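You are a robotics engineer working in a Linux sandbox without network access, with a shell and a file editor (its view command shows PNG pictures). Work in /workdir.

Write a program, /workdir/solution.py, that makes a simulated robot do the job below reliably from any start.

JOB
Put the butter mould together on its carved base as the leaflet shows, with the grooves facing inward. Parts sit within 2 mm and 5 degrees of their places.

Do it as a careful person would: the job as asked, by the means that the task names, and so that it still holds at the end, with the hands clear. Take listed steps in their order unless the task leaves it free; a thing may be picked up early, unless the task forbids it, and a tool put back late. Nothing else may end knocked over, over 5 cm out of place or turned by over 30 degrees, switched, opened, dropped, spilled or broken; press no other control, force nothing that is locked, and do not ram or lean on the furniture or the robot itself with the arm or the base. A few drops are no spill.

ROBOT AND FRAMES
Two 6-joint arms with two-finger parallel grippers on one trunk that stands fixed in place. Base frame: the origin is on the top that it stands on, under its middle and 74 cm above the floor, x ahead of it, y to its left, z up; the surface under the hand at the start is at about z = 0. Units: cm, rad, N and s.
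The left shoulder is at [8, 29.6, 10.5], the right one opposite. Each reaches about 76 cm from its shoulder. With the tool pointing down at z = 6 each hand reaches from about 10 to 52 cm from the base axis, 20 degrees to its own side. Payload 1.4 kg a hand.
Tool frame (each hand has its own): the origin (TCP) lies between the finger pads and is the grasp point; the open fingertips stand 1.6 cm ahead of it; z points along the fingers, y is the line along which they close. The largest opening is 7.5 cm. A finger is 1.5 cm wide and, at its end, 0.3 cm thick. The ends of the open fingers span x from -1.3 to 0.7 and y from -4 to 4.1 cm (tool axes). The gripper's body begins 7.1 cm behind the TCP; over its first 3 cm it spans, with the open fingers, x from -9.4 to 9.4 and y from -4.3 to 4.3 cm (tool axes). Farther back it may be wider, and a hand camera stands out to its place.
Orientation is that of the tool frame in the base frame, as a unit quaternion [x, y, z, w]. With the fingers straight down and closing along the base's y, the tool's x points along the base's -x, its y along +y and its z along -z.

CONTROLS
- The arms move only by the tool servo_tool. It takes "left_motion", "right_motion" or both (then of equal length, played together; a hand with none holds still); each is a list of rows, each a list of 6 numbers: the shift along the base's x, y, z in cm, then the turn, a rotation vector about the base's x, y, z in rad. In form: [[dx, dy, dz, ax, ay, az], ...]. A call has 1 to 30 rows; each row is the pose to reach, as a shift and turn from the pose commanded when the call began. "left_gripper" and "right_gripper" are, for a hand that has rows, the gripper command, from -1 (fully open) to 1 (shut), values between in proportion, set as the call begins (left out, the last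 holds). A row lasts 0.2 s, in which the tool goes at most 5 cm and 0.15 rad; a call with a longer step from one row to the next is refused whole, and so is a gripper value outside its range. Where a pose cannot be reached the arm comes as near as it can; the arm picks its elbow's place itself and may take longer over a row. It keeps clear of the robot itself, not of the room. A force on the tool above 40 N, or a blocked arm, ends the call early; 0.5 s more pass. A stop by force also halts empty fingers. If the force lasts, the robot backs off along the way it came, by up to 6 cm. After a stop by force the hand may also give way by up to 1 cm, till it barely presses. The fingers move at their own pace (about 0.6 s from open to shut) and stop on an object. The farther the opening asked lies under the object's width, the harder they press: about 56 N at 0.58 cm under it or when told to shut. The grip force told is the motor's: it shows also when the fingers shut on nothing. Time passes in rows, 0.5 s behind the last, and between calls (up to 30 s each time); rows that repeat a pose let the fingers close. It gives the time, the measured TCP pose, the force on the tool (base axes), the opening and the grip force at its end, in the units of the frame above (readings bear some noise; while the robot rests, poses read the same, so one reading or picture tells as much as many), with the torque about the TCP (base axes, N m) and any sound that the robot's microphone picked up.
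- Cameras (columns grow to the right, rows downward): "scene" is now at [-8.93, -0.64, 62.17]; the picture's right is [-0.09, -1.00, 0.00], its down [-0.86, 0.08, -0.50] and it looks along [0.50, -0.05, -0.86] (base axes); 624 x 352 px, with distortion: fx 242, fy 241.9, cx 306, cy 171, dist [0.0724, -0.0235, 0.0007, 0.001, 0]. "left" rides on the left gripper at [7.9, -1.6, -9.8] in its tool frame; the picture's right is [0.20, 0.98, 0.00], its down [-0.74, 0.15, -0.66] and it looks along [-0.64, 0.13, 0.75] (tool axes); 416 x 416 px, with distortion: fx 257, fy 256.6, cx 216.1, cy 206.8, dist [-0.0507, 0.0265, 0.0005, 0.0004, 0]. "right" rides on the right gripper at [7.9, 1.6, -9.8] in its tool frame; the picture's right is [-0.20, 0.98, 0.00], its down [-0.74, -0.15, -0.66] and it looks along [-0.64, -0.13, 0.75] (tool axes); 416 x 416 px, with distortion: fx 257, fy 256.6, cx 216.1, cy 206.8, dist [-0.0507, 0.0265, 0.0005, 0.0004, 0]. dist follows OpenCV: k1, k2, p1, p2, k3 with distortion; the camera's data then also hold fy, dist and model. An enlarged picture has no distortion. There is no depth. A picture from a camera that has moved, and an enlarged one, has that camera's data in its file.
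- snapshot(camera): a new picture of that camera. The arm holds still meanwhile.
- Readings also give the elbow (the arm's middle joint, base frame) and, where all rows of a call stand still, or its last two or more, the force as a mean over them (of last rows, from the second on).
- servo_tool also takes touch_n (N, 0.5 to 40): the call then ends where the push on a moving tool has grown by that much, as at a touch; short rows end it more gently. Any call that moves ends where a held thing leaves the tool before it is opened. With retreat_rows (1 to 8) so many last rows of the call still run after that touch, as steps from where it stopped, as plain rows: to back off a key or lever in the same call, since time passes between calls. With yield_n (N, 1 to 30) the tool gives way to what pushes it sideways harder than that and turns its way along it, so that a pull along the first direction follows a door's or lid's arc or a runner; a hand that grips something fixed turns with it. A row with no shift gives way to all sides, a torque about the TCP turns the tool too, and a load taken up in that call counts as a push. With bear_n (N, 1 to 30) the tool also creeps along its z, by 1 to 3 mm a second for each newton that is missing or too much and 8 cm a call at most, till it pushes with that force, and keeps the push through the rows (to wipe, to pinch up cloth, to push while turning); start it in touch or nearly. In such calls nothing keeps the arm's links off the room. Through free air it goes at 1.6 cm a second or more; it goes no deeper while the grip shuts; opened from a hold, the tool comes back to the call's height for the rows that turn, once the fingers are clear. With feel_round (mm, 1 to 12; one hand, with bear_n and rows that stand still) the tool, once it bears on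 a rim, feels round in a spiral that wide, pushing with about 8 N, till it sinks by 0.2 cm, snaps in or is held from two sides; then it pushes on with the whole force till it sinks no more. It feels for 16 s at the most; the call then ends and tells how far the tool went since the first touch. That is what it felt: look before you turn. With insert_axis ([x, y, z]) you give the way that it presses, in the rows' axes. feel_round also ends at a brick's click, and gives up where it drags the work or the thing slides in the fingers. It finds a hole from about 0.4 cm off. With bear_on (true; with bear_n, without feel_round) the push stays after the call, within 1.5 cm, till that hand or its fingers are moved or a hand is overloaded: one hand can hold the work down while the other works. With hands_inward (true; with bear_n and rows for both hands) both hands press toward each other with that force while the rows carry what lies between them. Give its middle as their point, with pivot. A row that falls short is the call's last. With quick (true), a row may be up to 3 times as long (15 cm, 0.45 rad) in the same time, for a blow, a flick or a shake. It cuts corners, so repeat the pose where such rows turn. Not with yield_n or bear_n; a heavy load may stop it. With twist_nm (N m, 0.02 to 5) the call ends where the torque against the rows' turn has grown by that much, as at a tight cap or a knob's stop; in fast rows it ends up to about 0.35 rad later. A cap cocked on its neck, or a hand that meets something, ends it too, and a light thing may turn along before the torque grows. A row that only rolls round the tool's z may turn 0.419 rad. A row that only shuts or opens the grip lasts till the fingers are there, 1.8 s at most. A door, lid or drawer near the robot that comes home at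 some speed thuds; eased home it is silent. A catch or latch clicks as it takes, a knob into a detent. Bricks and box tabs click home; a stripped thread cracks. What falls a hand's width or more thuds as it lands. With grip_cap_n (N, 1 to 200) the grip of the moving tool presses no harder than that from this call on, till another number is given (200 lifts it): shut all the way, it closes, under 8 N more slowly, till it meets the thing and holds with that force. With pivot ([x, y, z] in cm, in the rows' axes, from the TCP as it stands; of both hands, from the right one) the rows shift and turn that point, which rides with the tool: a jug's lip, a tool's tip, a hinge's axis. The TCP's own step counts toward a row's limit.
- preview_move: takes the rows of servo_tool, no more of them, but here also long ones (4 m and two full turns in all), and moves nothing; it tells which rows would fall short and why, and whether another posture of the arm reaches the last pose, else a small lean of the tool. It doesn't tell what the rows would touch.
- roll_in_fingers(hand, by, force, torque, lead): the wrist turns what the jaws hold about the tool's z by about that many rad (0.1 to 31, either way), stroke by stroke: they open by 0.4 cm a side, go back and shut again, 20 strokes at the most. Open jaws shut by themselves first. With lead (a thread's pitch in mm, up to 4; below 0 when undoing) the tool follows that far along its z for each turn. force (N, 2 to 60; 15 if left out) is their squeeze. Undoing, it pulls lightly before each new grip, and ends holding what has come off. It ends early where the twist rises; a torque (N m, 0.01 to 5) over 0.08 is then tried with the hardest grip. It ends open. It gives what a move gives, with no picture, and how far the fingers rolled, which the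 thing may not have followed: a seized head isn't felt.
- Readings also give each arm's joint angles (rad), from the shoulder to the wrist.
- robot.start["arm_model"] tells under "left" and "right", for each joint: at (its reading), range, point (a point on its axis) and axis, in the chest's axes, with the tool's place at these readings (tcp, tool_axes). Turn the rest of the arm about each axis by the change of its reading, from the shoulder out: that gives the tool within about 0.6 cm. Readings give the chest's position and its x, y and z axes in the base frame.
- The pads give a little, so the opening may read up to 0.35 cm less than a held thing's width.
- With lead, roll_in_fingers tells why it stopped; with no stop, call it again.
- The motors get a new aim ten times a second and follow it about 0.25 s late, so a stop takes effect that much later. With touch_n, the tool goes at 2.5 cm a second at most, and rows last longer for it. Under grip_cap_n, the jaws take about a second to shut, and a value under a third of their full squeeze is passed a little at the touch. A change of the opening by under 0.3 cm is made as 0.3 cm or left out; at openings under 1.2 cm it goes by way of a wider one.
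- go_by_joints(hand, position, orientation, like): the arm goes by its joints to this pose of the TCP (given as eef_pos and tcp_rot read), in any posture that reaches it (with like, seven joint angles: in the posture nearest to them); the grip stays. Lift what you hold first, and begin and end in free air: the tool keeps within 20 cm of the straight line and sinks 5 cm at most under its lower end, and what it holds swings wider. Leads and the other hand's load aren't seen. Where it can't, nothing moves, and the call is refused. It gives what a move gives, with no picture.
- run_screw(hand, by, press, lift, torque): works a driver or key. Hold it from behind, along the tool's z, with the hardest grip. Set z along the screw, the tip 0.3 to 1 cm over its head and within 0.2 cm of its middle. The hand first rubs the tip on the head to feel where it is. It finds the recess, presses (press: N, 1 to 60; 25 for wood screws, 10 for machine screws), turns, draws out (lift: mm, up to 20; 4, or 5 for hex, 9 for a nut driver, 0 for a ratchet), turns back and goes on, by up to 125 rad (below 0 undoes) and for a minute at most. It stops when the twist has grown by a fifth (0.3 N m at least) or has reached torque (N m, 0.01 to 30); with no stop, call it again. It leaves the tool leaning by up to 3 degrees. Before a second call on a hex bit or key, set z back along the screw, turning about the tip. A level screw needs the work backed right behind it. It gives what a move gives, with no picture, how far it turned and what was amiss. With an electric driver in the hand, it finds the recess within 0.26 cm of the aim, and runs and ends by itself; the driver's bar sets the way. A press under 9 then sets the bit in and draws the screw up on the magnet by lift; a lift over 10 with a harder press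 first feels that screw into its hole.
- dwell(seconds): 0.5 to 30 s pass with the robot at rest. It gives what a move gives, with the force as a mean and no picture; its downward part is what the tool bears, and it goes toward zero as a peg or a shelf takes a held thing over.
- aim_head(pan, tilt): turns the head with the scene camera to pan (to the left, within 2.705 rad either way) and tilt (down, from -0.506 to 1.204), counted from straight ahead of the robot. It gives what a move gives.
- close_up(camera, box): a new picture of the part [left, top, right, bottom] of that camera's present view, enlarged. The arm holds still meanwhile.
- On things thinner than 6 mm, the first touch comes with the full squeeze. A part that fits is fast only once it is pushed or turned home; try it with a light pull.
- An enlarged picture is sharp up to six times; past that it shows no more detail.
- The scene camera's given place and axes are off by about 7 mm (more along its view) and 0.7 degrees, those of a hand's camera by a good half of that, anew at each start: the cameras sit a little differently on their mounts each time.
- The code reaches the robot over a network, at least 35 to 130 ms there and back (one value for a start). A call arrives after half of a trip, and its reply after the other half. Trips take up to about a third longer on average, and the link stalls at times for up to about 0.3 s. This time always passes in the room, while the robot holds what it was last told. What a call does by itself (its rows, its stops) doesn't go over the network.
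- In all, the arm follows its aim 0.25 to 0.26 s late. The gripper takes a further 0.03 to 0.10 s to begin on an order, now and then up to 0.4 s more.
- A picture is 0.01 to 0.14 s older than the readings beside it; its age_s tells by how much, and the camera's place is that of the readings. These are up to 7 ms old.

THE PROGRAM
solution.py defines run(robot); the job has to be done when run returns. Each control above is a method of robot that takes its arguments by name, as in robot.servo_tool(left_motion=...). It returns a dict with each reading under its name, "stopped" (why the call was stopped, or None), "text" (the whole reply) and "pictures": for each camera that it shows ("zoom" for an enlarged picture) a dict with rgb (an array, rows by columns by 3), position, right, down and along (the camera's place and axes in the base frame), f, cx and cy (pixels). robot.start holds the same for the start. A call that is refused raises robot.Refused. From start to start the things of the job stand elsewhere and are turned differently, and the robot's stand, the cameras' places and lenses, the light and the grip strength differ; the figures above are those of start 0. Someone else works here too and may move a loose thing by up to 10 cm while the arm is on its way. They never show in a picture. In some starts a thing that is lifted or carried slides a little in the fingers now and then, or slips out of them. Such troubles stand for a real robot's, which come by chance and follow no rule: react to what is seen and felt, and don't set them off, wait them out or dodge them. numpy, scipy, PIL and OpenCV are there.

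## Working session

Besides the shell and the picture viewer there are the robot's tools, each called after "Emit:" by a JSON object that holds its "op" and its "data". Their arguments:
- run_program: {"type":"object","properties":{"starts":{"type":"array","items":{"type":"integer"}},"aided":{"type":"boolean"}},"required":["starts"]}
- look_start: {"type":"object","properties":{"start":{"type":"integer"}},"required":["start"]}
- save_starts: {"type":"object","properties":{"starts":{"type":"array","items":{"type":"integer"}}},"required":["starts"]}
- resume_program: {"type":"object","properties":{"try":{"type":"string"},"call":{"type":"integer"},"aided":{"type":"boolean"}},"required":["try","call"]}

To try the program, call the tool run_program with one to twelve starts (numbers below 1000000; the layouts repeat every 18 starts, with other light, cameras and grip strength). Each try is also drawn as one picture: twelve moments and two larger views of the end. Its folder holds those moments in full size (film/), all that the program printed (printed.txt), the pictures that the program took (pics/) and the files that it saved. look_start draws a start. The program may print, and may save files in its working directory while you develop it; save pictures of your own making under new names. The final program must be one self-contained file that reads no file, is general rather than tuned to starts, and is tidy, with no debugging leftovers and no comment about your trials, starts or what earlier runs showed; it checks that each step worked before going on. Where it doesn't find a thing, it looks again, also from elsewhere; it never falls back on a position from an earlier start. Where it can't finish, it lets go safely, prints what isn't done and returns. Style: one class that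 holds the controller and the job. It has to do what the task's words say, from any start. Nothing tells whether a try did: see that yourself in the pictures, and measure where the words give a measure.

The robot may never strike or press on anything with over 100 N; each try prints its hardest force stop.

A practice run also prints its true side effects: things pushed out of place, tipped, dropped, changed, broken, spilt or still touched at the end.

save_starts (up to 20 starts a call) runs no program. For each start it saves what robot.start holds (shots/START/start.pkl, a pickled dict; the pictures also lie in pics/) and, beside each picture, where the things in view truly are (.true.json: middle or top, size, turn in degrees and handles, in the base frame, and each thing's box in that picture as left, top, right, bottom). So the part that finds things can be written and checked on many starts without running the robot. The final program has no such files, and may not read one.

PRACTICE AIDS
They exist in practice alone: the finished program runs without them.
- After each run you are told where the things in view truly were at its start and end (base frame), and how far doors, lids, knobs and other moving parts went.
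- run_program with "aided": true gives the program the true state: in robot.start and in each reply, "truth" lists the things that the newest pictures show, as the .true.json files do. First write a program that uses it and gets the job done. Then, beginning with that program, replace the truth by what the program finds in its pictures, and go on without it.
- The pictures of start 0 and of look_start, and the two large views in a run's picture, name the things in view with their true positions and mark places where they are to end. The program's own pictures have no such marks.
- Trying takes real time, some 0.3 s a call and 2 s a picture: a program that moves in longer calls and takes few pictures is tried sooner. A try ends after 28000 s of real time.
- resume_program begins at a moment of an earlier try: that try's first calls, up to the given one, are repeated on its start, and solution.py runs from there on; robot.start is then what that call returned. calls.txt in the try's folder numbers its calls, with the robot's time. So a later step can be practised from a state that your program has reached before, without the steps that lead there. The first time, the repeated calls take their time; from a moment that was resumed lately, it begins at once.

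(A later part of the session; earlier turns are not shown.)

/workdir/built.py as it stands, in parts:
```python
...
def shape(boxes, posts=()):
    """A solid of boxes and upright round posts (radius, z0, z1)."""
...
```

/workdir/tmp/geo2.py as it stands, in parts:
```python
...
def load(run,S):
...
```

Emit:
{"op": "run_program", "data": {"starts": [126,135,139,142,124,125,131,133]}}

```text
start 126: the program ran to its end; ended at 565 s after 371 calls; force stops 0; side effects: none; picture: runs/024_start126/film.png
truly, at the start (base frame, cm): carved mould base middle [33.6, -8.9, 1.1], turned -9.0 degrees; grooved mould side middle [12.6, -14.0, 3.1], turned -41.0 degrees; mould end board middle [23.5, -25.0, 2.7], turned -60.0 degrees; brass tie middle [50.4, -23.1, 1.3], turned 14.0 degrees; grooved mould side middle [12.3, 7.9, 3.1], turned -15.0 degrees; mould end board middle [27.3, -29.7, 2.7], turned -10.0 degrees; brass tie middle [63.9, -19.1, 1.3], turned 180.0 degrees; butter plunger middle [25.7, 12.9, 4.2], turned -161.0 degrees; butter mould leaflet middle [55.2, 11.3, 13.3], turned -43.0 degrees; coarse salt crock middle [14.1, 52.3, 6.0], turned -30.0 degrees
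truly, at the end (base frame, cm): carved mould base middle [33.6, -8.9, 1.1], turned -9.0 degrees; grooved mould side middle [34.1, -5.3, 4.5], turned 171.0 degrees; mould end board middle [27.8, -8.0, 4.9], turned -9.0 degrees; brass tie middle [40.9, -10.1, 7.1], turned 171.0 degrees; grooved mould side middle [33.0, -12.6, 4.5], turned -9.0 degrees; mould end board middle [39.3, -9.8, 4.9], turned 171.0 degrees; brass tie middle [26.2, -7.8, 7.1], turned 171.0 degrees; butter plunger middle [33.5, -8.9, 6.4], turned 171.0 degrees; coarse salt crock middle [14.1, 52.3, 6.0], turned -30.0 degrees
177 the tie slipped out of the fingers
The butter mould is put together.
calls 372 real 533 cpu 67 seated 7

start 135: the program ran to its end; ended at 583 s after 385 calls; force stops 0; side effects: none; picture: runs/024_start135/film.png
truly, at the start (base frame, cm): carved mould base middle [36.8, -3.8, 1.1], turned 146.0 degrees; grooved mould side middle [10.4, 2.0, 3.1], turned -51.0 degrees; mould end board middle [32.3, -30.7, 2.7], turned -30.0 degrees; brass tie middle [56.2, -33.2, 1.3], turned 77.0 degrees; grooved mould side middle [13.3, 5.8, 3.1], turned -45.0 degrees; mould end board middle [40.6, -33.6, 2.7], turned -5.0 degrees; brass tie middle [24.0, -10.2, 1.3], turned -172.0 degrees; butter plunger middle [21.6, 11.3, 4.2], turned -127.0 degrees; butter mould leaflet middle [49.9, 14.5, 13.3], turned -46.0 degrees; coarse salt crock middle [14.1, 52.3, 6.0], turned -30.0 degrees
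truly, at the end (base frame, cm): carved mould base middle [36.8, -3.8, 1.1], turned 146.0 degrees; grooved mould side middle [34.8, -6.9, 4.5], turned -34.0 degrees; mould end board middle [41.6, -7.1, 4.9], turned -34.0 degrees; brass tie middle [30.8, 0.3, 7.1], turned 146.0 degrees; grooved mould side middle [38.9, -0.8, 4.5], turned 146.0 degrees; mould end board middle [32.0, -0.6, 4.9], turned -34.0 degrees; brass tie middle [43.0, -8.0, 7.1], turned 146.0 degrees; butter plunger middle [36.8, -3.9, 6.4], turned 146.0 degrees; coarse salt crock middle [14.1, 52.3, 6.0], turned -30.0 degrees; butter mould leaflet middle [49.9, 14.5, 13.3], turned -46.0 degrees
194 the tie slipped out of the fingers
269 the right hand does not see the parts where they were
The butter mould is put together.
calls 386 real 565 cpu 66 seated 7

start 139: the program ran to its end; ended at 448 s after 291 calls; force stops 0; side effects: none; picture: runs/024_start139/film.png
truly, at the start (base frame, cm): carved mould base middle [36.3, -24.2, 1.1], turned -176.0 degrees; grooved mould side middle [12.3, -15.1, 3.1], turned -43.0 degrees; mould end board middle [49.2, -33.6, 2.7], turned -33.0 degrees; brass tie middle [57.1, -19.1, 1.3], turned -22.0 degrees; grooved mould side middle [21.9, 1.0, 3.1], turned -38.0 degrees; mould end board middle [58.6, -35.2, 2.7], turned -30.0 degrees; brass tie middle [37.6, -2.7, 1.3], turned 46.0 degrees; butter plunger middle [25.6, 10.7, 4.2], turned -34.0 degrees; coarse salt crock middle [21.2, 45.3, 6.0], turned -30.0 degrees; butter mould leaflet middle [59.5, 6.0, 13.3], turned -46.0 degrees
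truly, at the end (base frame, cm): carved mould base middle [36.3, -24.2, 1.1], turned -176.0 degrees; grooved mould side middle [36.1, -20.6, 4.5], turned -176.0 degrees; mould end board middle [42.1, -23.9, 4.9], turned 4.0 degrees; brass tie middle [29.0, -24.6, 7.1], turned 3.0 degrees; grooved mould side middle [36.5, -27.9, 4.5], turned 4.0 degrees; mould end board middle [30.5, -24.6, 4.9], turned 4.0 degrees; brass tie middle [43.7, -23.7, 7.1], turned 3.0 degrees; butter plunger middle [36.4, -24.2, 6.4], turned 4.0 degrees; coarse salt crock middle [21.2, 45.3, 6.0], turned -30.0 degrees
172 the tie slipped out of the fingers
The butter mould is put together.
calls 292 real 418 cpu 49 seated 7

start 142: the program ran to its end; ended at 516 s after 358 calls; force stops 0; side effects: none; picture: runs/024_start142/film.png
truly, at the start (base frame, cm): carved mould base middle [41.6, 10.4, 1.1], turned -88.0 degrees; grooved mould side middle [42.8, 45.0, 3.1], turned -134.0 degrees; mould end board middle [19.6, 10.4, 2.7], turned -155.0 degrees; brass tie middle [24.1, 27.5, 1.3], turned -93.0 degrees; grooved mould side middle [56.9, 35.2, 3.1], turned -123.0 degrees; mould end board middle [29.6, -0.6, 2.7], turned -145.0 degrees; brass tie middle [12.9, -0.7, 1.3], turned 158.0 degrees; butter plunger middle [59.7, 21.2, 4.2], turned 157.0 degrees; glazed butter bowl middle [23.5, -43.3, 3.6], turned 135.0 degrees; butter mould leaflet middle [60.2, -5.8, 13.3], turned -135.0 degrees
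truly, at the end (base frame, cm): carved mould base middle [41.6, 10.4, 1.1], turned -88.0 degrees; grooved mould side middle [37.9, 10.3, 4.5], turned -88.0 degrees; mould end board middle [41.8, 4.6, 4.9], turned -88.0 degrees; brass tie middle [41.3, 17.8, 7.1], turned -88.0 degrees; grooved mould side middle [45.3, 10.6, 4.5], turned 92.0 degrees; mould end board middle [41.3, 16.2, 4.9], turned -87.0 degrees; brass tie middle [41.8, 3.0, 7.1], turned -88.0 degrees; butter plunger middle [41.5, 10.5, 6.4], turned 93.0 degrees; glazed butter bowl middle [23.5, -43.3, 3.6], turned 135.0 degrees
63 the side slipped out of the fingers
188 the tie slipped out of the fingers
The butter mould is put together.
calls 359 real 505 cpu 61 seated 7

start 124: the program ran to its end; ended at 2646 s after 1479 calls; force stops 0; side effects: none; picture: runs/024_start124/film.png
truly, at the start (base frame, cm): carved mould base middle [41.6, 10.4, 1.1], turned -88.0 degrees; grooved mould side middle [42.8, 45.0, 3.1], turned -134.0 degrees; mould end board middle [19.6, 10.4, 2.7], turned -155.0 degrees; brass tie middle [24.1, 27.5, 1.3], turned -93.0 degrees; grooved mould side middle [56.9, 35.2, 3.1], turned -123.0 degrees; mould end board middle [29.6, -0.6, 2.7], turned -145.0 degrees; brass tie middle [12.9, -0.7, 1.3], turned 158.0 degrees; butter plunger middle [59.7, 21.2, 4.2], turned 157.0 degrees; glazed butter bowl middle [23.5, -43.3, 3.6], turned 135.0 degrees; butter mould leaflet middle [60.2, -5.8, 13.3], turned -135.0 degrees
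truly, at the end (base frame, cm): carved mould base middle [41.6, 10.4, 1.1], turned -87.0 degrees; grooved mould side middle [37.9, 10.2, 4.5], turned 93.0 degrees; mould end board middle [46.6, 53.4, 2.7], turned -34.0 degrees; brass tie middle [24.1, 27.5, 1.3], turned -93.0 degrees; grooved mould side middle [45.3, 10.5, 4.5], turned 93.0 degrees; mould end board middle [43.5, 33.6, 2.7], turned 34.0 degrees; brass tie middle [12.9, -0.7, 1.3], turned 158.0 degrees; butter plunger middle [59.7, 21.2, 4.2], turned 157.0 degrees; glazed butter bowl middle [23.5, -43.3, 3.6], turned 135.0 degrees
137 the board does not go in
183 the board does not go in
253 the board does not go in
299 the board does not go in
370 the board does not go in
416 the board does not go in
487 the board does not go in
533 the board does not go in
605 the board does not go in
651 the board does not go in
722 the board does not go in
768 the board does not go in
840 the board does not go in
886 the board does not go in
956 the board does not go in
1002 the board does not go in
1072 the board does not go in
1118 the board does not go in
1189 the board does not go in
1235 the board does not go in
1306 the board does not go in
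1352 the board does not go in
1424 the board does not go in
1470 the board does not go in
Not done: 2 x board, 2 x tie, 1 x plunger
calls 1480 real 2442 cpu 131 seated 2

start 125: the program ran to its end; ended at 567 s after 391 calls; force stops 0; side effects: none; picture: runs/024_start125/film.png
truly, at the start (base frame, cm): carved mould base middle [43.1, -11.7, 1.1], turned 33.0 degrees; grooved mould side middle [15.3, -14.1, 3.1], turned -31.0 degrees; mould end board middle [42.8, -32.9, 2.7], turned -39.0 degrees; brass tie middle [55.3, -17.7, 1.3], turned 159.0 degrees; grooved mould side middle [30.3, 10.9, 3.1], turned -22.0 degrees; mould end board middle [60.5, -36.1, 2.7], turned -56.0 degrees; brass tie middle [73.6, -30.9, 1.3], turned 68.0 degrees; butter plunger middle [26.2, -26.2, 4.2], turned 96.0 degrees; coarse salt crock middle [21.2, 45.3, 6.0], turned -30.0 degrees; butter mould leaflet middle [63.7, 2.2, 13.3], turned -44.0 degrees
truly, at the end (base frame, cm): carved mould base middle [41.8, -13.6, 1.1], turned 53.0 degrees; grooved mould side middle [38.8, -11.4, 4.5], turned -127.0 degrees; mould end board middle [38.3, -18.2, 4.9], turned -127.0 degrees; brass tie middle [46.2, -7.7, 7.1], turned 53.0 degrees; grooved mould side middle [44.7, -15.8, 4.5], turned 53.0 degrees; mould end board middle [45.3, -8.9, 4.9], turned -127.0 degrees; brass tie middle [37.3, -19.5, 7.1], turned 53.0 degrees; butter plunger middle [41.8, -13.6, 6.4], turned 53.0 degrees; coarse salt crock middle [21.2, 45.3, 6.0], turned -30.0 degrees
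194 the tie slipped out of the fingers
The butter mould is put together.
calls 392 real 527 cpu 66 seated 7

start 131: the program ran to its end; ended at 546 s after 370 calls; force stops 0; side effects: none; picture: runs/024_start131/film.png
truly, at the start (base frame, cm): carved mould base middle [42.4, -12.8, 1.1], turned -20.0 degrees; grooved mould side middle [13.2, -16.9, 3.1], turned -70.0 degrees; mould end board middle [51.2, -31.3, 2.7], turned -72.0 degrees; brass tie middle [68.9, -29.4, 1.3], turned 23.0 degrees; grooved mould side middle [25.7, 7.0, 3.1], turned -38.0 degrees; mould end board middle [57.8, -36.3, 2.7], turned -56.0 degrees; brass tie middle [28.8, -21.5, 1.3], turned 35.0 degrees; butter plunger middle [38.9, 21.7, 4.2], turned 83.0 degrees; coarse salt crock middle [21.2, 45.3, 6.0], turned -30.0 degrees; butter mould leaflet middle [62.0, 3.6, 13.3], turned -45.0 degrees
truly, at the end (base frame, cm): carved mould base middle [42.4, -12.8, 1.1], turned -20.0 degrees; grooved mould side middle [43.6, -9.4, 4.5], turned 160.0 degrees; mould end board middle [36.9, -10.8, 4.9], turned -20.0 degrees; brass tie middle [49.3, -15.4, 7.1], turned 161.0 degrees; grooved mould side middle [41.1, -16.3, 4.5], turned -20.0 degrees; mould end board middle [47.9, -14.8, 4.9], turned -20.0 degrees; brass tie middle [35.5, -10.3, 7.1], turned 160.0 degrees; butter plunger middle [42.5, -12.9, 6.4], turned -20.0 degrees; coarse salt crock middle [21.2, 45.3, 6.0], turned -30.0 degrees
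141 the right hand does not see the parts where they were
195 the tie slipped out of the fingers
The butter mould is put together.
calls 371 real 517 cpu 62 seated 7

start 133: the program ran to its end; ended at 1443 s after 856 calls; force stops 0; side effects: none; picture: runs/024_start133/film.png
truly, at the start (base frame, cm): carved mould base middle [44.6, 20.7, 1.1], turned -28.0 degrees; grooved mould side middle [51.3, 50.1, 3.1], turned -113.0 degrees; mould end board middle [18.7, 23.8, 2.7], turned -144.0 degrees; brass tie middle [37.3, 3.5, 1.3], turned -164.0 degrees; grooved mould side middle [63.1, 32.1, 3.1], turned -161.0 degrees; mould end board middle [25.8, 2.9, 2.7], turned -113.0 degrees; brass tie middle [31.2, 10.2, 1.3], turned -33.0 degrees; butter plunger middle [30.3, 37.6, 4.2], turned 122.0 degrees; glazed butter bowl middle [23.5, -36.3, 3.6], turned 135.0 degrees; butter mould leaflet middle [60.0, 0.9, 13.3], turned -137.0 degrees
truly, at the end (base frame, cm): carved mould base middle [44.2, 22.7, 1.1], turned -38.0 degrees; grooved mould side middle [41.9, 19.8, 4.5], turned -38.0 degrees; mould end board middle [48.8, 19.2, 4.9], turned 142.0 degrees; brass tie middle [50.0, 18.2, 7.1], turned 142.0 degrees; grooved mould side middle [46.5, 25.7, 4.5], turned 142.0 degrees; mould end board middle [39.6, 26.3, 4.9], turned -38.0 degrees; brass tie middle [38.3, 27.3, 7.1], turned 142.0 degrees; butter plunger middle [44.3, 22.8, 6.4], turned 142.0 degrees; glazed butter bowl middle [23.4, -36.2, 3.6], turned 133.0 degrees
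24 the left hand does not see the parts where they were
238 the tie slipped out of the fingers
258 the fingers missed the tie
280 the fingers missed the tie
302 the fingers missed the tie
323 the fingers missed the tie
345 the fingers missed the tie
366 the fingers missed the tie
387 the fingers missed the tie
409 the fingers missed the tie
429 the fingers missed the tie
448 the fingers missed the tie
468 the fingers missed the tie
490 the fingers missed the tie
511 the fingers missed the tie
532 the fingers missed the tie
552 the fingers missed the tie
573 the fingers missed the tie
594 the fingers missed the tie
621 the right hand does not see the parts where they were
631 the right hand does not see the parts where they were
644 the right hand does not see the parts where they were
717 the tie slipped out of the fingers
Not done: the last check
calls 857 real 1234 cpu 226 seated 7
```

```bash
cd /workdir && head -62 runs/024_start124/dev.txt | cut -c1-200
```

```text
17 14s survey: base(42.1,10.6,1.1) board(20.0,10.5,2.7) tie(13.3,-0.8,1.3) side(57.3,35.6,3.1) tie(24.4,27.6,1.3) board(30.2,-0.5,2.7) plunger(60.2,21.6,4.2) side(43.1,45.2,3.1)
17 14s plan side at [57.32 35.6 ] n=1 left cost 1.6 slant 30 twist 0 pad [0. 0. 5.] -> seat [ 0.  -3.7  1.4]
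17 14s plan side at [57.32 35.6 ] n=1 left cost 9.2 slant 30 twist 0 pad [0. 0. 5.] -> rest [ 24. -20.  -0.]
17 14s plan side at [43.06 45.25] n=1 left cost 3.1 slant 0 twist 0 pad [0. 0. 5.] -> seat [ 0.  -3.7  1.4]
17 14s plan side at [43.06 45.25] n=1 left cost 0.1 slant 8 twist 0 pad [0. 0. 5.] -> seat [0.  3.7 1.4]
17 14s plan side at [43.06 45.25] n=1 left cost 0.1 slant 8 twist 0 pad [0. 0. 5.] -> seat [0.  3.7 1.4]
21 33s   look1 l sw=0.48 hand[-0.4 -1.1 1.0 | -0.79 0.33 -4.09] st=1.8 side:41,0.99 side:80,0.73
21 33s plan side at [43.05 45.16] n=1 left cost 0.1 slant 8 twist 0 pad [0. 0. 5.] -> seat [0.  3.7 1.4]
24 37s   look2 l sw=0.14 hand[-1.6 2.3 -0.5 | -0.16 -0.21 -0.13] st=1.0 side:15,1.00 side:112,0.73
27 44s at grip [-0.1 -0.2 0.2 | -0.18 0.11 -0.14] F [0.1, -0.3, -0.7] w 3.39
29 46s plan side at [42.83 45.12] n=1 left cost 0.1 slant 8 twist 0 pad [0. 0. 5.] -> seat [0.  3.7 1.4]
34 54s   look3 l sw=0.22 hand[14.0 -0.5 -2.4 | 1.23 -0.77 -0.33] st=2.3 base:380,0.91 board:27,0.72 side:34,0.99 tie:37,0.92 board:56,0.95 plunger:32,0.96 side:241,0.84 load[1.5 0.1 -0.7 | -0.16 -2.51
38 60s   look4 l sw=0.00 hand[0.1 -0.6 -0.7 | -0.14 0.08 -0.18] st=0.8 base:389,0.93 side:14,1.00 tie:40,0.95 board:93,0.93 plunger:11,1.00 side:211,0.85 load[0.3 0.1 0.1 | -0.16 -2.89 -0.13]
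41 64s   look5 l sw=0.00 hand[0.1 0.0 -0.2 | -0.07 0.12 -0.01] st=0.6 base:387,0.93 side:14,1.00 tie:40,0.94 board:94,0.94 side:174,0.80 load[0.1 -0.1 0.0 | -0.16 -0.06 0.10]
41 64s hover seen [-0.3 -0.1 -1.1 | -0.11 0.22 0.08] F [0.9, -0.6, -0.7] w 1.36
42 70s entered [-0.4 -0.5 1.7 | -0.35 -0.20 -0.08] F [1.8, -1.8, -0.1] w 1.36
45 71s   look6 l sw=0.00 hand[-0.1 0.2 0.2 | 0.04 0.03 -0.02] st=0.4 base:390,0.88 side:13,0.96 tie:40,0.97 board:96,0.94 side:152,0.77 load[0.0 0.0 0.1 | 0.02 0.09 -0.04]
45 71s down seen [-0.5 -0.2 1.3 | -0.41 -0.23 -0.16] F [2.6, -1.7, 2.3] w 1.36
49 74s   look7 l sw=0.00 hand[0.3 -0.5 -0.3 | -0.08 -0.01 -0.08] st=0.5 base:419,0.88 side:13,1.00 tie:40,0.97 board:90,0.94 plunger:23,1.00 side:171,0.88
49 74s seat side 213 0.87 [-0.5 -0.0 0.8 | -0.16 -0.14 -0.13]
49 74s plan side at [57.41 35.67] n=1 left cost 1.6 slant 30 twist 0 pad [0. 0. 5.] -> seat [ 0.  -3.7  1.4]
55 82s   look8 l sw=0.16 hand[0.5 -0.7 0.8 | -0.36 -0.33 0.02] st=0.9 side:93,0.91
55 82s plan side at [57.52 35.68] n=1 left cost 1.6 slant 30 twist 0 pad [0. 0. 5.] -> seat [ 0.  -3.7  1.4]
58 86s   look9 l sw=0.00 hand[-0.1 1.2 -0.8 | 0.07 0.02 0.13] st=0.5 side:101,0.83
61 92s at grip [-1.1 -0.3 -1.5 | -0.02 0.20 -0.14] F [1.9, -0.7, -0.4] w 3.35
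63 95s plan side at [57.15 35.49] n=1 left cost 1.3 slant 30 twist -0 pad [0. 0. 5.] -> seat [ 0.  -3.7  1.4]
69 103s   look10 l sw=0.15 hand[-0.3 2.1 0.1 | 0.50 -0.18 0.13] st=1.2 base:279,0.86 side:231,0.89 tie:30,0.93 board:54,1.00 plunger:28,1.00 side:158,0.83 load[2.6 0.1 1.5 | -0.50 -1.47 0.09]
73 110s   look11 l sw=0.00 hand[-0.5 -0.3 0.1 | 0.05 -0.02 -0.02] st=0.4 base:211,0.84 side:263,0.89 tie:35,0.94 board:41,1.00 plunger:35,0.99 side:223,0.79 load[0.1 -0.0 0.7 | 0.03 0.02 0.13]
76 114s   look12 l sw=0.00 hand[-0.2 -0.2 0.3 | 0.07 -0.02 -0.04] st=0.5 base:243,0.86 side:260,0.88 tie:36,0.96 board:38,0.98 plunger:36,0.99 side:214,0.78 load[-0.0 -0.0 -0.0 | -0.10 -0.15 0.09]
76 114s hover seen [1.1 0.8 1.0 | -0.03 -0.37 0.04] F [-0.9, 0.0, -0.5] w 1.36
77 119s entered [0.1 0.3 0.8 | -0.37 -0.04 0.05] F [-1.2, 0.6, -1.0] w 1.36
80 120s   look13 l sw=0.00 hand[-0.2 -0.4 0.2 | 0.09 0.03 -0.04] st=0.7 base:276,0.84 side:228,0.87 tie:36,0.96 board:35,1.00 plunger:32,1.00 side:214,0.78 load[0.1 0.1 0.2 | -0.06 0.04 -0.03]
80 120s down seen [0.0 0.2 1.5 | -0.34 -0.17 0.16] F [-2.3, -0.1, -0.3] w 1.36
84 124s   look14 l sw=0.00 hand[-0.1 -0.3 -0.1 | 0.04 0.13 -0.03] st=0.6 base:274,0.86 side:216,0.93 tie:36,0.96 board:61,0.98 plunger:32,1.00 side:203,0.80
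84 124s seat side 280 0.93 [0.1 0.4 0.9 | -0.20 -0.24 0.30]
84 124s plan board at [20.04 10.37] n=1 left cost 0.4 slant 15 twist 0 pad [0.  0.  4.4] -> seat [5.8 0.  2.2]
84 124s plan board at [20.04 10.37] n=1 left cost 0.7 slant 15 twist 0 pad [0.  0.  4.4] -> seat [-5.8  0.   2.2]
84 124s plan board at [30.19 -0.43] n=1 left cost 0.4 slant 15 twist 0 pad [0.  0.  4.4] -> seat [5.8 0.  2.2]
84 124s plan board at [30.19 -0.43] n=1 left cost 0.7 slant 15 twist 0 pad [0.  0.  4.4] -> seat [-5.8  0.   2.2]
84 124s plan board at [30.19 -0.43] n=1 left cost 0.4 slant 15 twist 0 pad [0.  0.  4.4] -> seat [5.8 0.  2.2]
89 132s   look15 l sw=0.14 hand[0.7 0.4 -1.8 | 0.06 0.72 0.02] st=1.6 base:114,0.74 side:39,0.92 board:40,0.98 side:58,0.91
89 132s plan board at [30.16 -0.5 ] n=1 left cost 0.4 slant 8 twist 0 pad [0.  0.  4.4] -> seat [5.8 0.  2.2]
92 135s   look16 l sw=0.00 hand[0.9 0.3 0.1 | -0.00 0.17 0.10] st=0.8 base:126,0.88 side:32,0.96 board:56,0.93 side:53,0.89
95 142s at grip [-1.5 -0.3 -1.2 | 0.08 -0.07 0.08] F [-0.1, 0.3, -0.8] w 2.77
97 144s plan board at [29.95 -0.31] n=1 left cost 0.3 slant 8 twist -0 pad [0.  0.  4.4] -> seat [5.8 0.  2.2]
102 149s   look17 l sw=0.13 hand[-1.2 -0.7 1.4 | -0.29 -0.37 -0.44] st=1.2 base:297,0.73 side:210,0.94 tie:58,0.95 board:86,0.97 plunger:42,0.94 side:189,0.89 load[0.1 0.2 -0.9 | -0.38 -0.13 0.18]
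106 156s   look18 l sw=0.00 hand[0.0 1.1 -0.3 | 0.08 0.16 0.28] st=0.9 base:237,0.84 side:208,0.99 tie:35,0.93 board:67,1.00 plunger:33,0.98 side:192,0.87 load[-0.3 0.0 0.5 | 0.04 0.20 0.12]
109 160s   look19 l sw=0.00 hand[0.1 -0.3 -0.1 | -0.08 -0.04 -0.01] st=0.4 base:254,0.83 side:215,0.97 tie:34,0.96 board:60,0.93 plunger:26,1.00 side:193,0.86 load[0.1 -0.0 -0.2 | 0.02 0.05 0.08]
109 160s hover seen [-0.3 0.9 -1.2 | 0.36 0.10 -0.25] F [-2.1, 0.6, -0.7] w 0.7
110 165s entered [0.1 -0.3 8.1 | -1.14 0.31 0.08] F [-5.4, 2.3, 0.0] w 0.7
111 169s wiggled [-0.5 -0.1 8.1 | -0.79 0.54 -0.06] F [4.7, -2.0, 5.6] w 0.7
115 174s   look20 l sw=0.00 hand[0.0 0.3 0.1 | 0.00 0.06 0.07] st=0.5 base:230,0.84 side:221,0.98 tie:34,0.96 board:62,0.97 plunger:34,0.98 side:194,0.88 load[0.0 -0.0 -0.1 | 0.02 -0.06 0.05]
115 174s hover seen [0.7 -0.3 2.0 | -0.19 -0.15 0.11] F [0.7, -0.2, -0.7] w 0.7
116 180s entered [-1.1 2.0 8.0 | -0.67 0.51 -0.05] F [0.1, -0.5, 3.2] w 0.7
117 184s wiggled [-0.6 1.8 7.8 | -0.44 0.52 -0.05] F [-6.5, 2.1, 0.0] w 0.7
121 189s   look21 l sw=0.00 hand[-0.2 -0.3 -0.1 | 0.01 -0.01 -0.07] st=0.4 base:239,0.84 side:218,0.96 tie:34,0.96 board:64,0.92 plunger:28,0.98 side:191,0.89 load[0.0 -0.0 0.0 | -0.01 0.18 0.05]
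121 189s hover seen [-1.8 1.6 -0.5 | 0.27 0.26 -0.31] F [-1.0, 0.1, 0.2] w 0.7
122 194s entered [0.8 0.2 7.9 | -0.87 0.26 0.15] F [1.9, -0.2, 5.0] w 0.7
123 198s wiggled [-0.4 0.5 7.8 | -0.54 0.37 -0.09] F [-0.6, -0.3, 3.2] w 0.7
127 203s   look22 l sw=0.00 hand[0.2 0.3 -0.1 | -0.01 -0.01 0.05] st=0.3 base:228,0.84 side:216,0.98 tie:34,0.97 board:60,0.98 plunger:32,0.98 side:194,0.89 load[0.1 -0.0 -0.5 | 0.01 -0.22 0.05]
127 203s hover seen [0.7 -2.2 0.7 | -0.39 -0.13 0.16] F [0.9, 0.0, 1.0] w 0.7
128 208s entered [0.7 1.9 8.0 | -0.76 0.66 0.11] F [-0.3, 0.3, 3.0] w 0.7
```

```bash
cd /workdir && sed -n '/TEST drop/,$p' runs/024_start133/dev.txt | sed -E 's/(base|board|side|plunger)(\([^)]*\)[ST0-9]*|:[0-9,.]*) ?//g' | cut -c1-150 | (head -42; echo ...; tail -95 | head -45)
```

```text
235 351s TEST drop tie 9.8
238 354s TROUBLE the tie slipped out of the fingers
244 358s survey: tie(31.6,10.4,1.3) tie(34.5,5.4,1.3)T180
244 358s plan tie at [31.57 10.45] n=1 left cost 2.0 slant 15 twist 0 pad [0.  0.  2.4] -> seat [7.4 0.  5.8]
244 358s plan tie at [31.57 10.45] n=1 left cost 2.8 slant 22 twist 0 pad [0.  0.  2.2] -> seat [-7.4  0.   5.8]
244 358s plan tie at [34.53  5.4 ] n=1 right cost 23.1 slant 165 twist -40 pad [ 0.  -3.8  1.9] -> rest [ 26.06 -19.22   4.85]
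244 358s plan tie at [34.53  5.4 ] n=1 right cost 25.0 slant 165 twist -40 pad [ 0.  -3.8  1.9] -> rest [ 19.68 -14.29   4.85]
244 358s plan tie at [31.57 10.45] n=1 left cost 2.8 slant 22 twist 0 pad [0.  0.  2.2] -> seat [-7.4  0.   5.8]
248 370s   look45 l sw=0.13 hand[2.1 -0.2 1.3 | -0.06 -0.03 0.42] st=0.9 tie:45,0.86 tie:46,0.87
248 370s plan tie at [31.52 10.51] n=1 left cost 2.5 slant 23 twist 0 pad [0.  0.  2.2] -> seat [-7.4  0.   5.8]
253 383s   look46 l sw=0.14 hand[-1.4 -0.8 -1.4 | -0.14 0.12 -0.03] st=0.7 tie:50,0.73 tie:68,0.82
256 390s at grip [-0.9 0.7 1.2 | 0.13 -0.13 -0.25] F [-0.1, 0.5, 0.4] w 3.13
258 396s TROUBLE the fingers missed the tie
267 406s survey: tie(31.6,10.5,1.3) tie(36.0,7.2,1.3)T180
267 406s plan tie at [31.6  10.51] n=1 left cost 1.3 slant 7 twist 0 pad [0.  0.  2.2] -> seat [7.4 0.  5.8]
267 406s plan tie at [31.6  10.51] n=1 left cost 2.3 slant 23 twist 0 pad [0.  0.  2.2] -> seat [-7.4  0.   5.8]
267 406s plan tie none
267 406s plan tie none
267 406s plan tie at [31.6  10.51] n=1 left cost 1.3 slant 7 twist 0 pad [0.  0.  2.2] -> seat [7.4 0.  5.8]
272 421s   look47 l sw=0.12 hand[0.7 1.3 0.4 | 0.13 0.18 0.27] st=0.8 tie:48,0.65 tie:62,0.85
272 421s plan tie at [31.5 10.5] n=1 left cost 1.3 slant 7 twist 0 pad [0.  0.  2.2] -> seat [7.4 0.  5.8]
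275 425s   look48 l sw=0.00 hand[-0.7 0.1 0.6 | 0.10 0.42 -0.08] st=1.3 tie:54,0.89 tie:79,0.93
278 432s at grip [-0.1 0.9 0.8 | 0.21 -0.18 0.07] F [1.2, 0.2, 0.0] w 3.1
280 438s TROUBLE the fingers missed the tie
290 448s survey: tie(31.5,10.6,1.3) tie(35.8,7.3,1.3)T180
290 448s plan tie at [31.51 10.56] n=1 left cost 1.2 slant 8 twist 0 pad [0.  0.  2.2] -> seat [7.4 0.  5.8]
290 448s plan tie at [31.51 10.56] n=1 left cost 2.2 slant 23 twist 0 pad [0.  0.  2.2] -> seat [-7.4  0.   5.8]
290 448s plan tie none
290 448s plan tie none
290 448s plan tie at [31.51 10.56] n=1 left cost 1.2 slant 8 twist 0 pad [0.  0.  2.2] -> seat [7.4 0.  5.8]
294 459s   look49 l sw=0.14 hand[0.2 -0.2 0.7 | 0.23 0.13 -0.06] st=0.8 tie:53,0.82 tie:61,0.78
294 459s plan tie at [31.45 10.66] n=1 left cost 1.2 slant 8 twist 0 pad [0.  0.  2.2] -> seat [7.4 0.  5.8]
297 463s   look50 l sw=0.00 hand[0.0 -0.8 0.4 | -0.14 -0.16 0.11] st=0.6 tie:56,0.75 tie:104,0.79
300 470s at grip [-0.5 -1.2 1.3 | -0.18 -0.07 -0.08] F [0.9, 0.0, -0.2] w 3.1
302 477s TROUBLE the fingers missed the tie
310 484s survey: tie(31.4,10.6,1.3) tie(35.9,7.3,1.3)T180
310 484s plan tie at [31.42 10.64] n=1 left cost 2.3 slant 23 twist 0 pad [0.  0.  2.2] -> seat [7.4 0.  5.8]
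310 484s plan tie at [31.42 10.64] n=1 left cost 2.7 slant 23 twist 0 pad [0.  0.  2.6] -> seat [-7.4  0.   5.8]
310 484s plan tie none
310 484s plan tie none
310 484s plan tie at [31.42 10.64] n=1 left cost 2.3 slant 23 twist 0 pad [0.  0.  2.2] -> seat [7.4 0.  5.8]
315 498s   look51 l sw=0.13 hand[2.0 -1.0 -0.3 | -0.28 0.03 -0.03] st=1.0 tie:49,0.85 tie:37,0.73
...
627 1087s plan tie at [ 25.78 -42.8 ] n=2 right cost 8.0 slant 8 twist -0 pad [0.  3.8 1.9] -> rest [24.5 -9.5 -0. ]
631 1093s   look85 r sw=0.47 hand[-49.7 70.0 -27.1 | 1.50 4.10 11.80] st=6.2 tie:25,0.56 tie:58,0.14 load[-0.3 -0.4 -0.6 | 0.14 0.66 -0.14]
631 1093s   look86 r sw=0.57 hand[-67.4 83.5 -28.2 | 1.38 4.62 13.74] st=7.4 tie:25,0.56 tie:54,0.22 load[-0.3 -0.4 -0.6 | 0.14 0.66 -0.14]
631 1093s TROUBLE the right hand does not see the parts where they were
639 1098s survey: tie(24.4,-42.6,28.4)T27 tie(34.4,8.0,1.3)T180
639 1098s plan tie at [ 24.83 -42.95] n=2 right cost 8.0 slant 8 twist -0 pad [0.  3.8 1.9] -> rest [ 25.  -10.5  -0. ]
644 1107s   look87 r sw=0.46 hand[8.1 -5.3 -3.5 | -0.09 0.11 -0.88] st=0.7 tie:24,0.50 tie:40,0.61 load[0.3 -0.5 -1.5 | 0.05 -0.01 -0.06]
644 1107s   look88 r sw=0.56 hand[8.1 -5.3 -3.5 | -0.09 0.11 -0.88] st=0.7 tie:24,0.50 tie:40,0.61 load[0.3 -0.5 -1.5 | 0.05 -0.01 -0.06]
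644 1107s TROUBLE the right hand does not see the parts where they were
650 1113s survey: tie(24.2,-42.4,28.5)T27 tie(34.4,8.0,1.3)T180
650 1113s plan tie at [ 24.69 -42.72] n=2 right cost 8.1 slant 8 twist -0 pad [0.  3.8 1.9] -> rest [ 25.5 -10.5  -0. ]
655 1123s   look89 r sw=0.47 hand[11.0 -3.4 -1.1 | -0.57 -0.16 -0.54] st=0.8 tie:29,0.36 tie:49,0.96 load[0.1 -0.4 -0.6 | 0.13 0.41 -0.09]
655 1123s   look90 r sw=-1.00 hand[10.8 -4.6 0.4 | -0.68 -0.18 -0.58] st=0.8 tie:26,0.88 tie:48,0.92 load[0.0 -0.0 -0.1 | 0.01 0.09 -0.01]
657 1125s   look91 r sw=0.16 hand[1.6 1.1 -1.6 | 0.21 0.26 0.18] st=0.7 tie:25,0.92 tie:37,0.98 load[0.1 0.0 -0.3 | 0.02 -0.20 0.04]
660 1130s put down [0.2 0.6 -1.7 | 0.13 0.07 -0.02] F [1.6, -0.3, 4.2] w 1.04
663 1133s   look92 r sw=0.13 hand[0.2 1.3 0.3 | -0.03 0.24 -0.06] st=0.6 tie:42,0.79 tie:35,0.98
663 1133s plan tie at [ 25.49 -10.7 ] n=1 left cost 1.0 slant 7 twist 0 pad [0.  0.  2.2] -> seat [7.4 0.  5.8]
663 1133s plan tie at [ 25.49 -10.7 ] n=1 left cost 3.9 slant 30 twist 0 pad [0.  0.  2.6] -> seat [-7.4  0.   5.8]
663 1133s plan tie at [34.14  8.19] n=1 left cost 24.9 slant 165 twist 0 pad [0.  3.8 1.9] -> rest [21.11 21.24  4.85]
663 1133s plan tie at [34.14  8.19] n=1 left cost 27.0 slant 165 twist 0 pad [0.  3.8 1.9] -> rest [42.96 52.78  4.85]
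663 1133s plan tie at [ 25.49 -10.7 ] n=1 left cost 1.0 slant 7 twist 0 pad [0.  0.  2.2] -> seat [7.4 0.  5.8]
671 1152s   look93 l sw=0.15 hand[-1.2 1.7 1.6 | 0.14 0.00 0.05] st=0.9 tie:41,1.00 tie:36,0.95
671 1152s plan tie at [ 25.56 -10.78] n=1 left cost 1.0 slant 7 twist 0 pad [0.  0.  2.2] -> seat [7.4 0.  5.8]
674 1156s   look94 l sw=0.00 hand[-0.1 0.1 -1.0 | 0.12 0.04 -0.02] st=0.5 tie:59,0.84
677 1163s at grip [-0.9 1.1 -1.5 | 0.22 -0.04 -0.19] F [-0.6, 1.4, -0.5] w 3.1
679 1165s plan tie at [ 25.36 -10.59] n=1 left cost 0.6 slant 7 twist -0 pad [0.  0.  2.2] -> seat [7.4 0.  5.8]
684 1171s   look95 l sw=0.15 hand[-2.0 -1.5 1.5 | 0.03 -0.55 -0.57] st=1.4 tie:63,0.96 tie:34,0.86 load[0.3 -0.1 1.8 | -0.05 -0.24 0.09]
688 1177s   look96 l sw=0.00 hand[0.4 -0.3 0.7 | -0.12 -0.24 -0.02] st=0.9 tie:67,0.90 tie:35,0.87 load[-0.1 0.1 0.7 | -0.04 -0.77 0.05]
691 1182s   look97 l sw=0.00 hand[-0.0 0.7 0.1 | -0.01 -0.01 0.14] st=0.6 tie:61,0.91 tie:32,0.89 load[-0.0 -0.0 0.1 | 0.00 -0.15 0.01]
691 1182s hover seen [0.3 -0.5 -0.5 | -0.06 -0.09 -0.05] F [-1.1, 0.7, -1.2] w 1.04
692 1187s entered [0.7 0.1 -0.1 | -0.36 0.07 0.24] F [-1.9, -0.5, -0.8] w 1.04
696 1192s   look98 l sw=0.00 hand[-0.1 0.1 0.3 | -0.09 -0.01 0.01] st=0.6 tie:63,0.93 tie:32,0.88 load[-0.1 -0.0 0.2 | 0.03 0.07 0.06]
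696 1192s down seen [0.9 1.4 1.1 | 0.22 0.17 -0.20] F [0.2, 0.2, 2.1] w 1.04
700 1195s   look99 l sw=0.00 hand[0.3 0.1 -0.6 | 0.04 0.05 0.08] st=0.7 tie:93,0.94 tie:34,0.88
700 1195s seat tie 119 0.96 [1.0 0.5 0.4 | 0.27 -0.53 0.13]
700 1195s plan tie at [34.41  7.94] n=1 right cost 20.6 slant 165 twist 0 pad [0.  3.8 1.9] -> rest [26.51 20.68  4.85]
706 1207s   look100 r sw=0.19 hand[-4.0 1.6 -1.7 | 0.44 0.53 0.07] st=1.1 tie:47,0.90
706 1207s plan tie at [34.39  7.91] n=1 right cost 22.5 slant 165 twist 0 pad [0.  3.8 1.9] -> rest [ 18.12 -15.79   4.85]
709 1211s   look101 r sw=0.00 hand[0.7 0.3 -0.3 | 0.07 0.02 -0.11] st=0.5 tie:55,0.90
712 1218s at grip [-0.6 0.4 3.5 | 0.27 -0.09 0.20] F [-0.3, -0.6, 2.1] w 3.06
714 1220s plan tie at [34.18  7.57] n=1 right cost 17.0 slant 165 twist 0 pad [0.  3.8 1.9] -> rest [16.14  8.87  4.85]
717 1228s TROUBLE the tie slipped out of the fingers
724 1235s survey: tie(38.8,27.6,7.2)S tie(10.2,14.8,1.3)T180
724 1235s plan tie at [10.2  14.83] n=1 right cost 17.3 slant 165 twist 0 pad [ 0.  -3.8  1.9] -> rest [28.45 -7.22  4.85]
730 1248s   look102 r sw=0.16 hand[-2.4 -4.1 -9.2 | -1.64 -0.50 0.11] st=2.3 tie:51,0.85
```

```bash
cd /workdir && cat > tmp/m.py <<'E'
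import cv2,numpy as np,sys
run=sys.argv[1]; ims=[cv2.imread(f'/workdir/runs/{run}/look{int(k):03d}.jpg') for k in sys.argv[2:]]
rows=[];cur=[]
for i in ims:
    if cur and sum(c.shape[1] for c in cur)+i.shape[1]>1750: rows.append(np.hstack(cur)); cur=[]
    cur.append(i)
rows.append(np.hstack(cur)); w=max(r.shape[1] for r in rows)
cv2.imwrite('/workdir/tmp/a.png',np.vstack([np.pad(r,((0,0),(0,w-r.shape[1]),(0,0))) for r in rows]))
E
python3 tmp/m.py 024_start124 1 2 4; cp tmp/a.png tmp/b.png; python3 tmp/m.py 024_start133 46 48; sed -n '257,260p;279,282p' runs/024_start133/calls.txt; python3 - <<'E'
import pickle
log=pickle.load(open('/workdir/runs/024_start133/log.pkl','rb'))
for i in (256,257,258,278,279,280,300,301,302): print(i,log[i][0],{k:v for k,v in log[i][1].items() if 'grip' in k},log[i][2]['left_gripper_width'],log[i][2]['left_finger_force'],log[i][2]['time'],log[i][2]['stopped'])
E
```

```text
257 395.4 s servo_tool
258 396.4 s servo_tool
259 398.1 s servo_tool
260 400.0 s servo_tool
279 437.3 s servo_tool
280 438.5 s servo_tool
281 440.1 s servo_tool
282 442.0 s servo_tool
256 servo_tool {} 3.13 0.1 389.8 None
257 servo_tool {'left_gripper': 1.0} 1.4 51.5 395.4 None
258 servo_tool {'left_gripper': 0.17333333333333334} 3.1 0.0 396.4 None
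278 servo_tool {} 3.1 0.1 431.7 None
279 servo_tool {'left_gripper': 1.0} 1.4 52.0 437.3 None
280 servo_tool {'left_gripper': 0.17333333333333334} 3.1 0.0 438.5 None
300 servo_tool {} 3.1 0.1 470.1 None
301 servo_tool {'left_gripper': 1.0} 1.37 51.8 475.7 None
302 servo_tool {'left_gripper': 0.17333333333333334} 3.1 0.1 476.7 None
```

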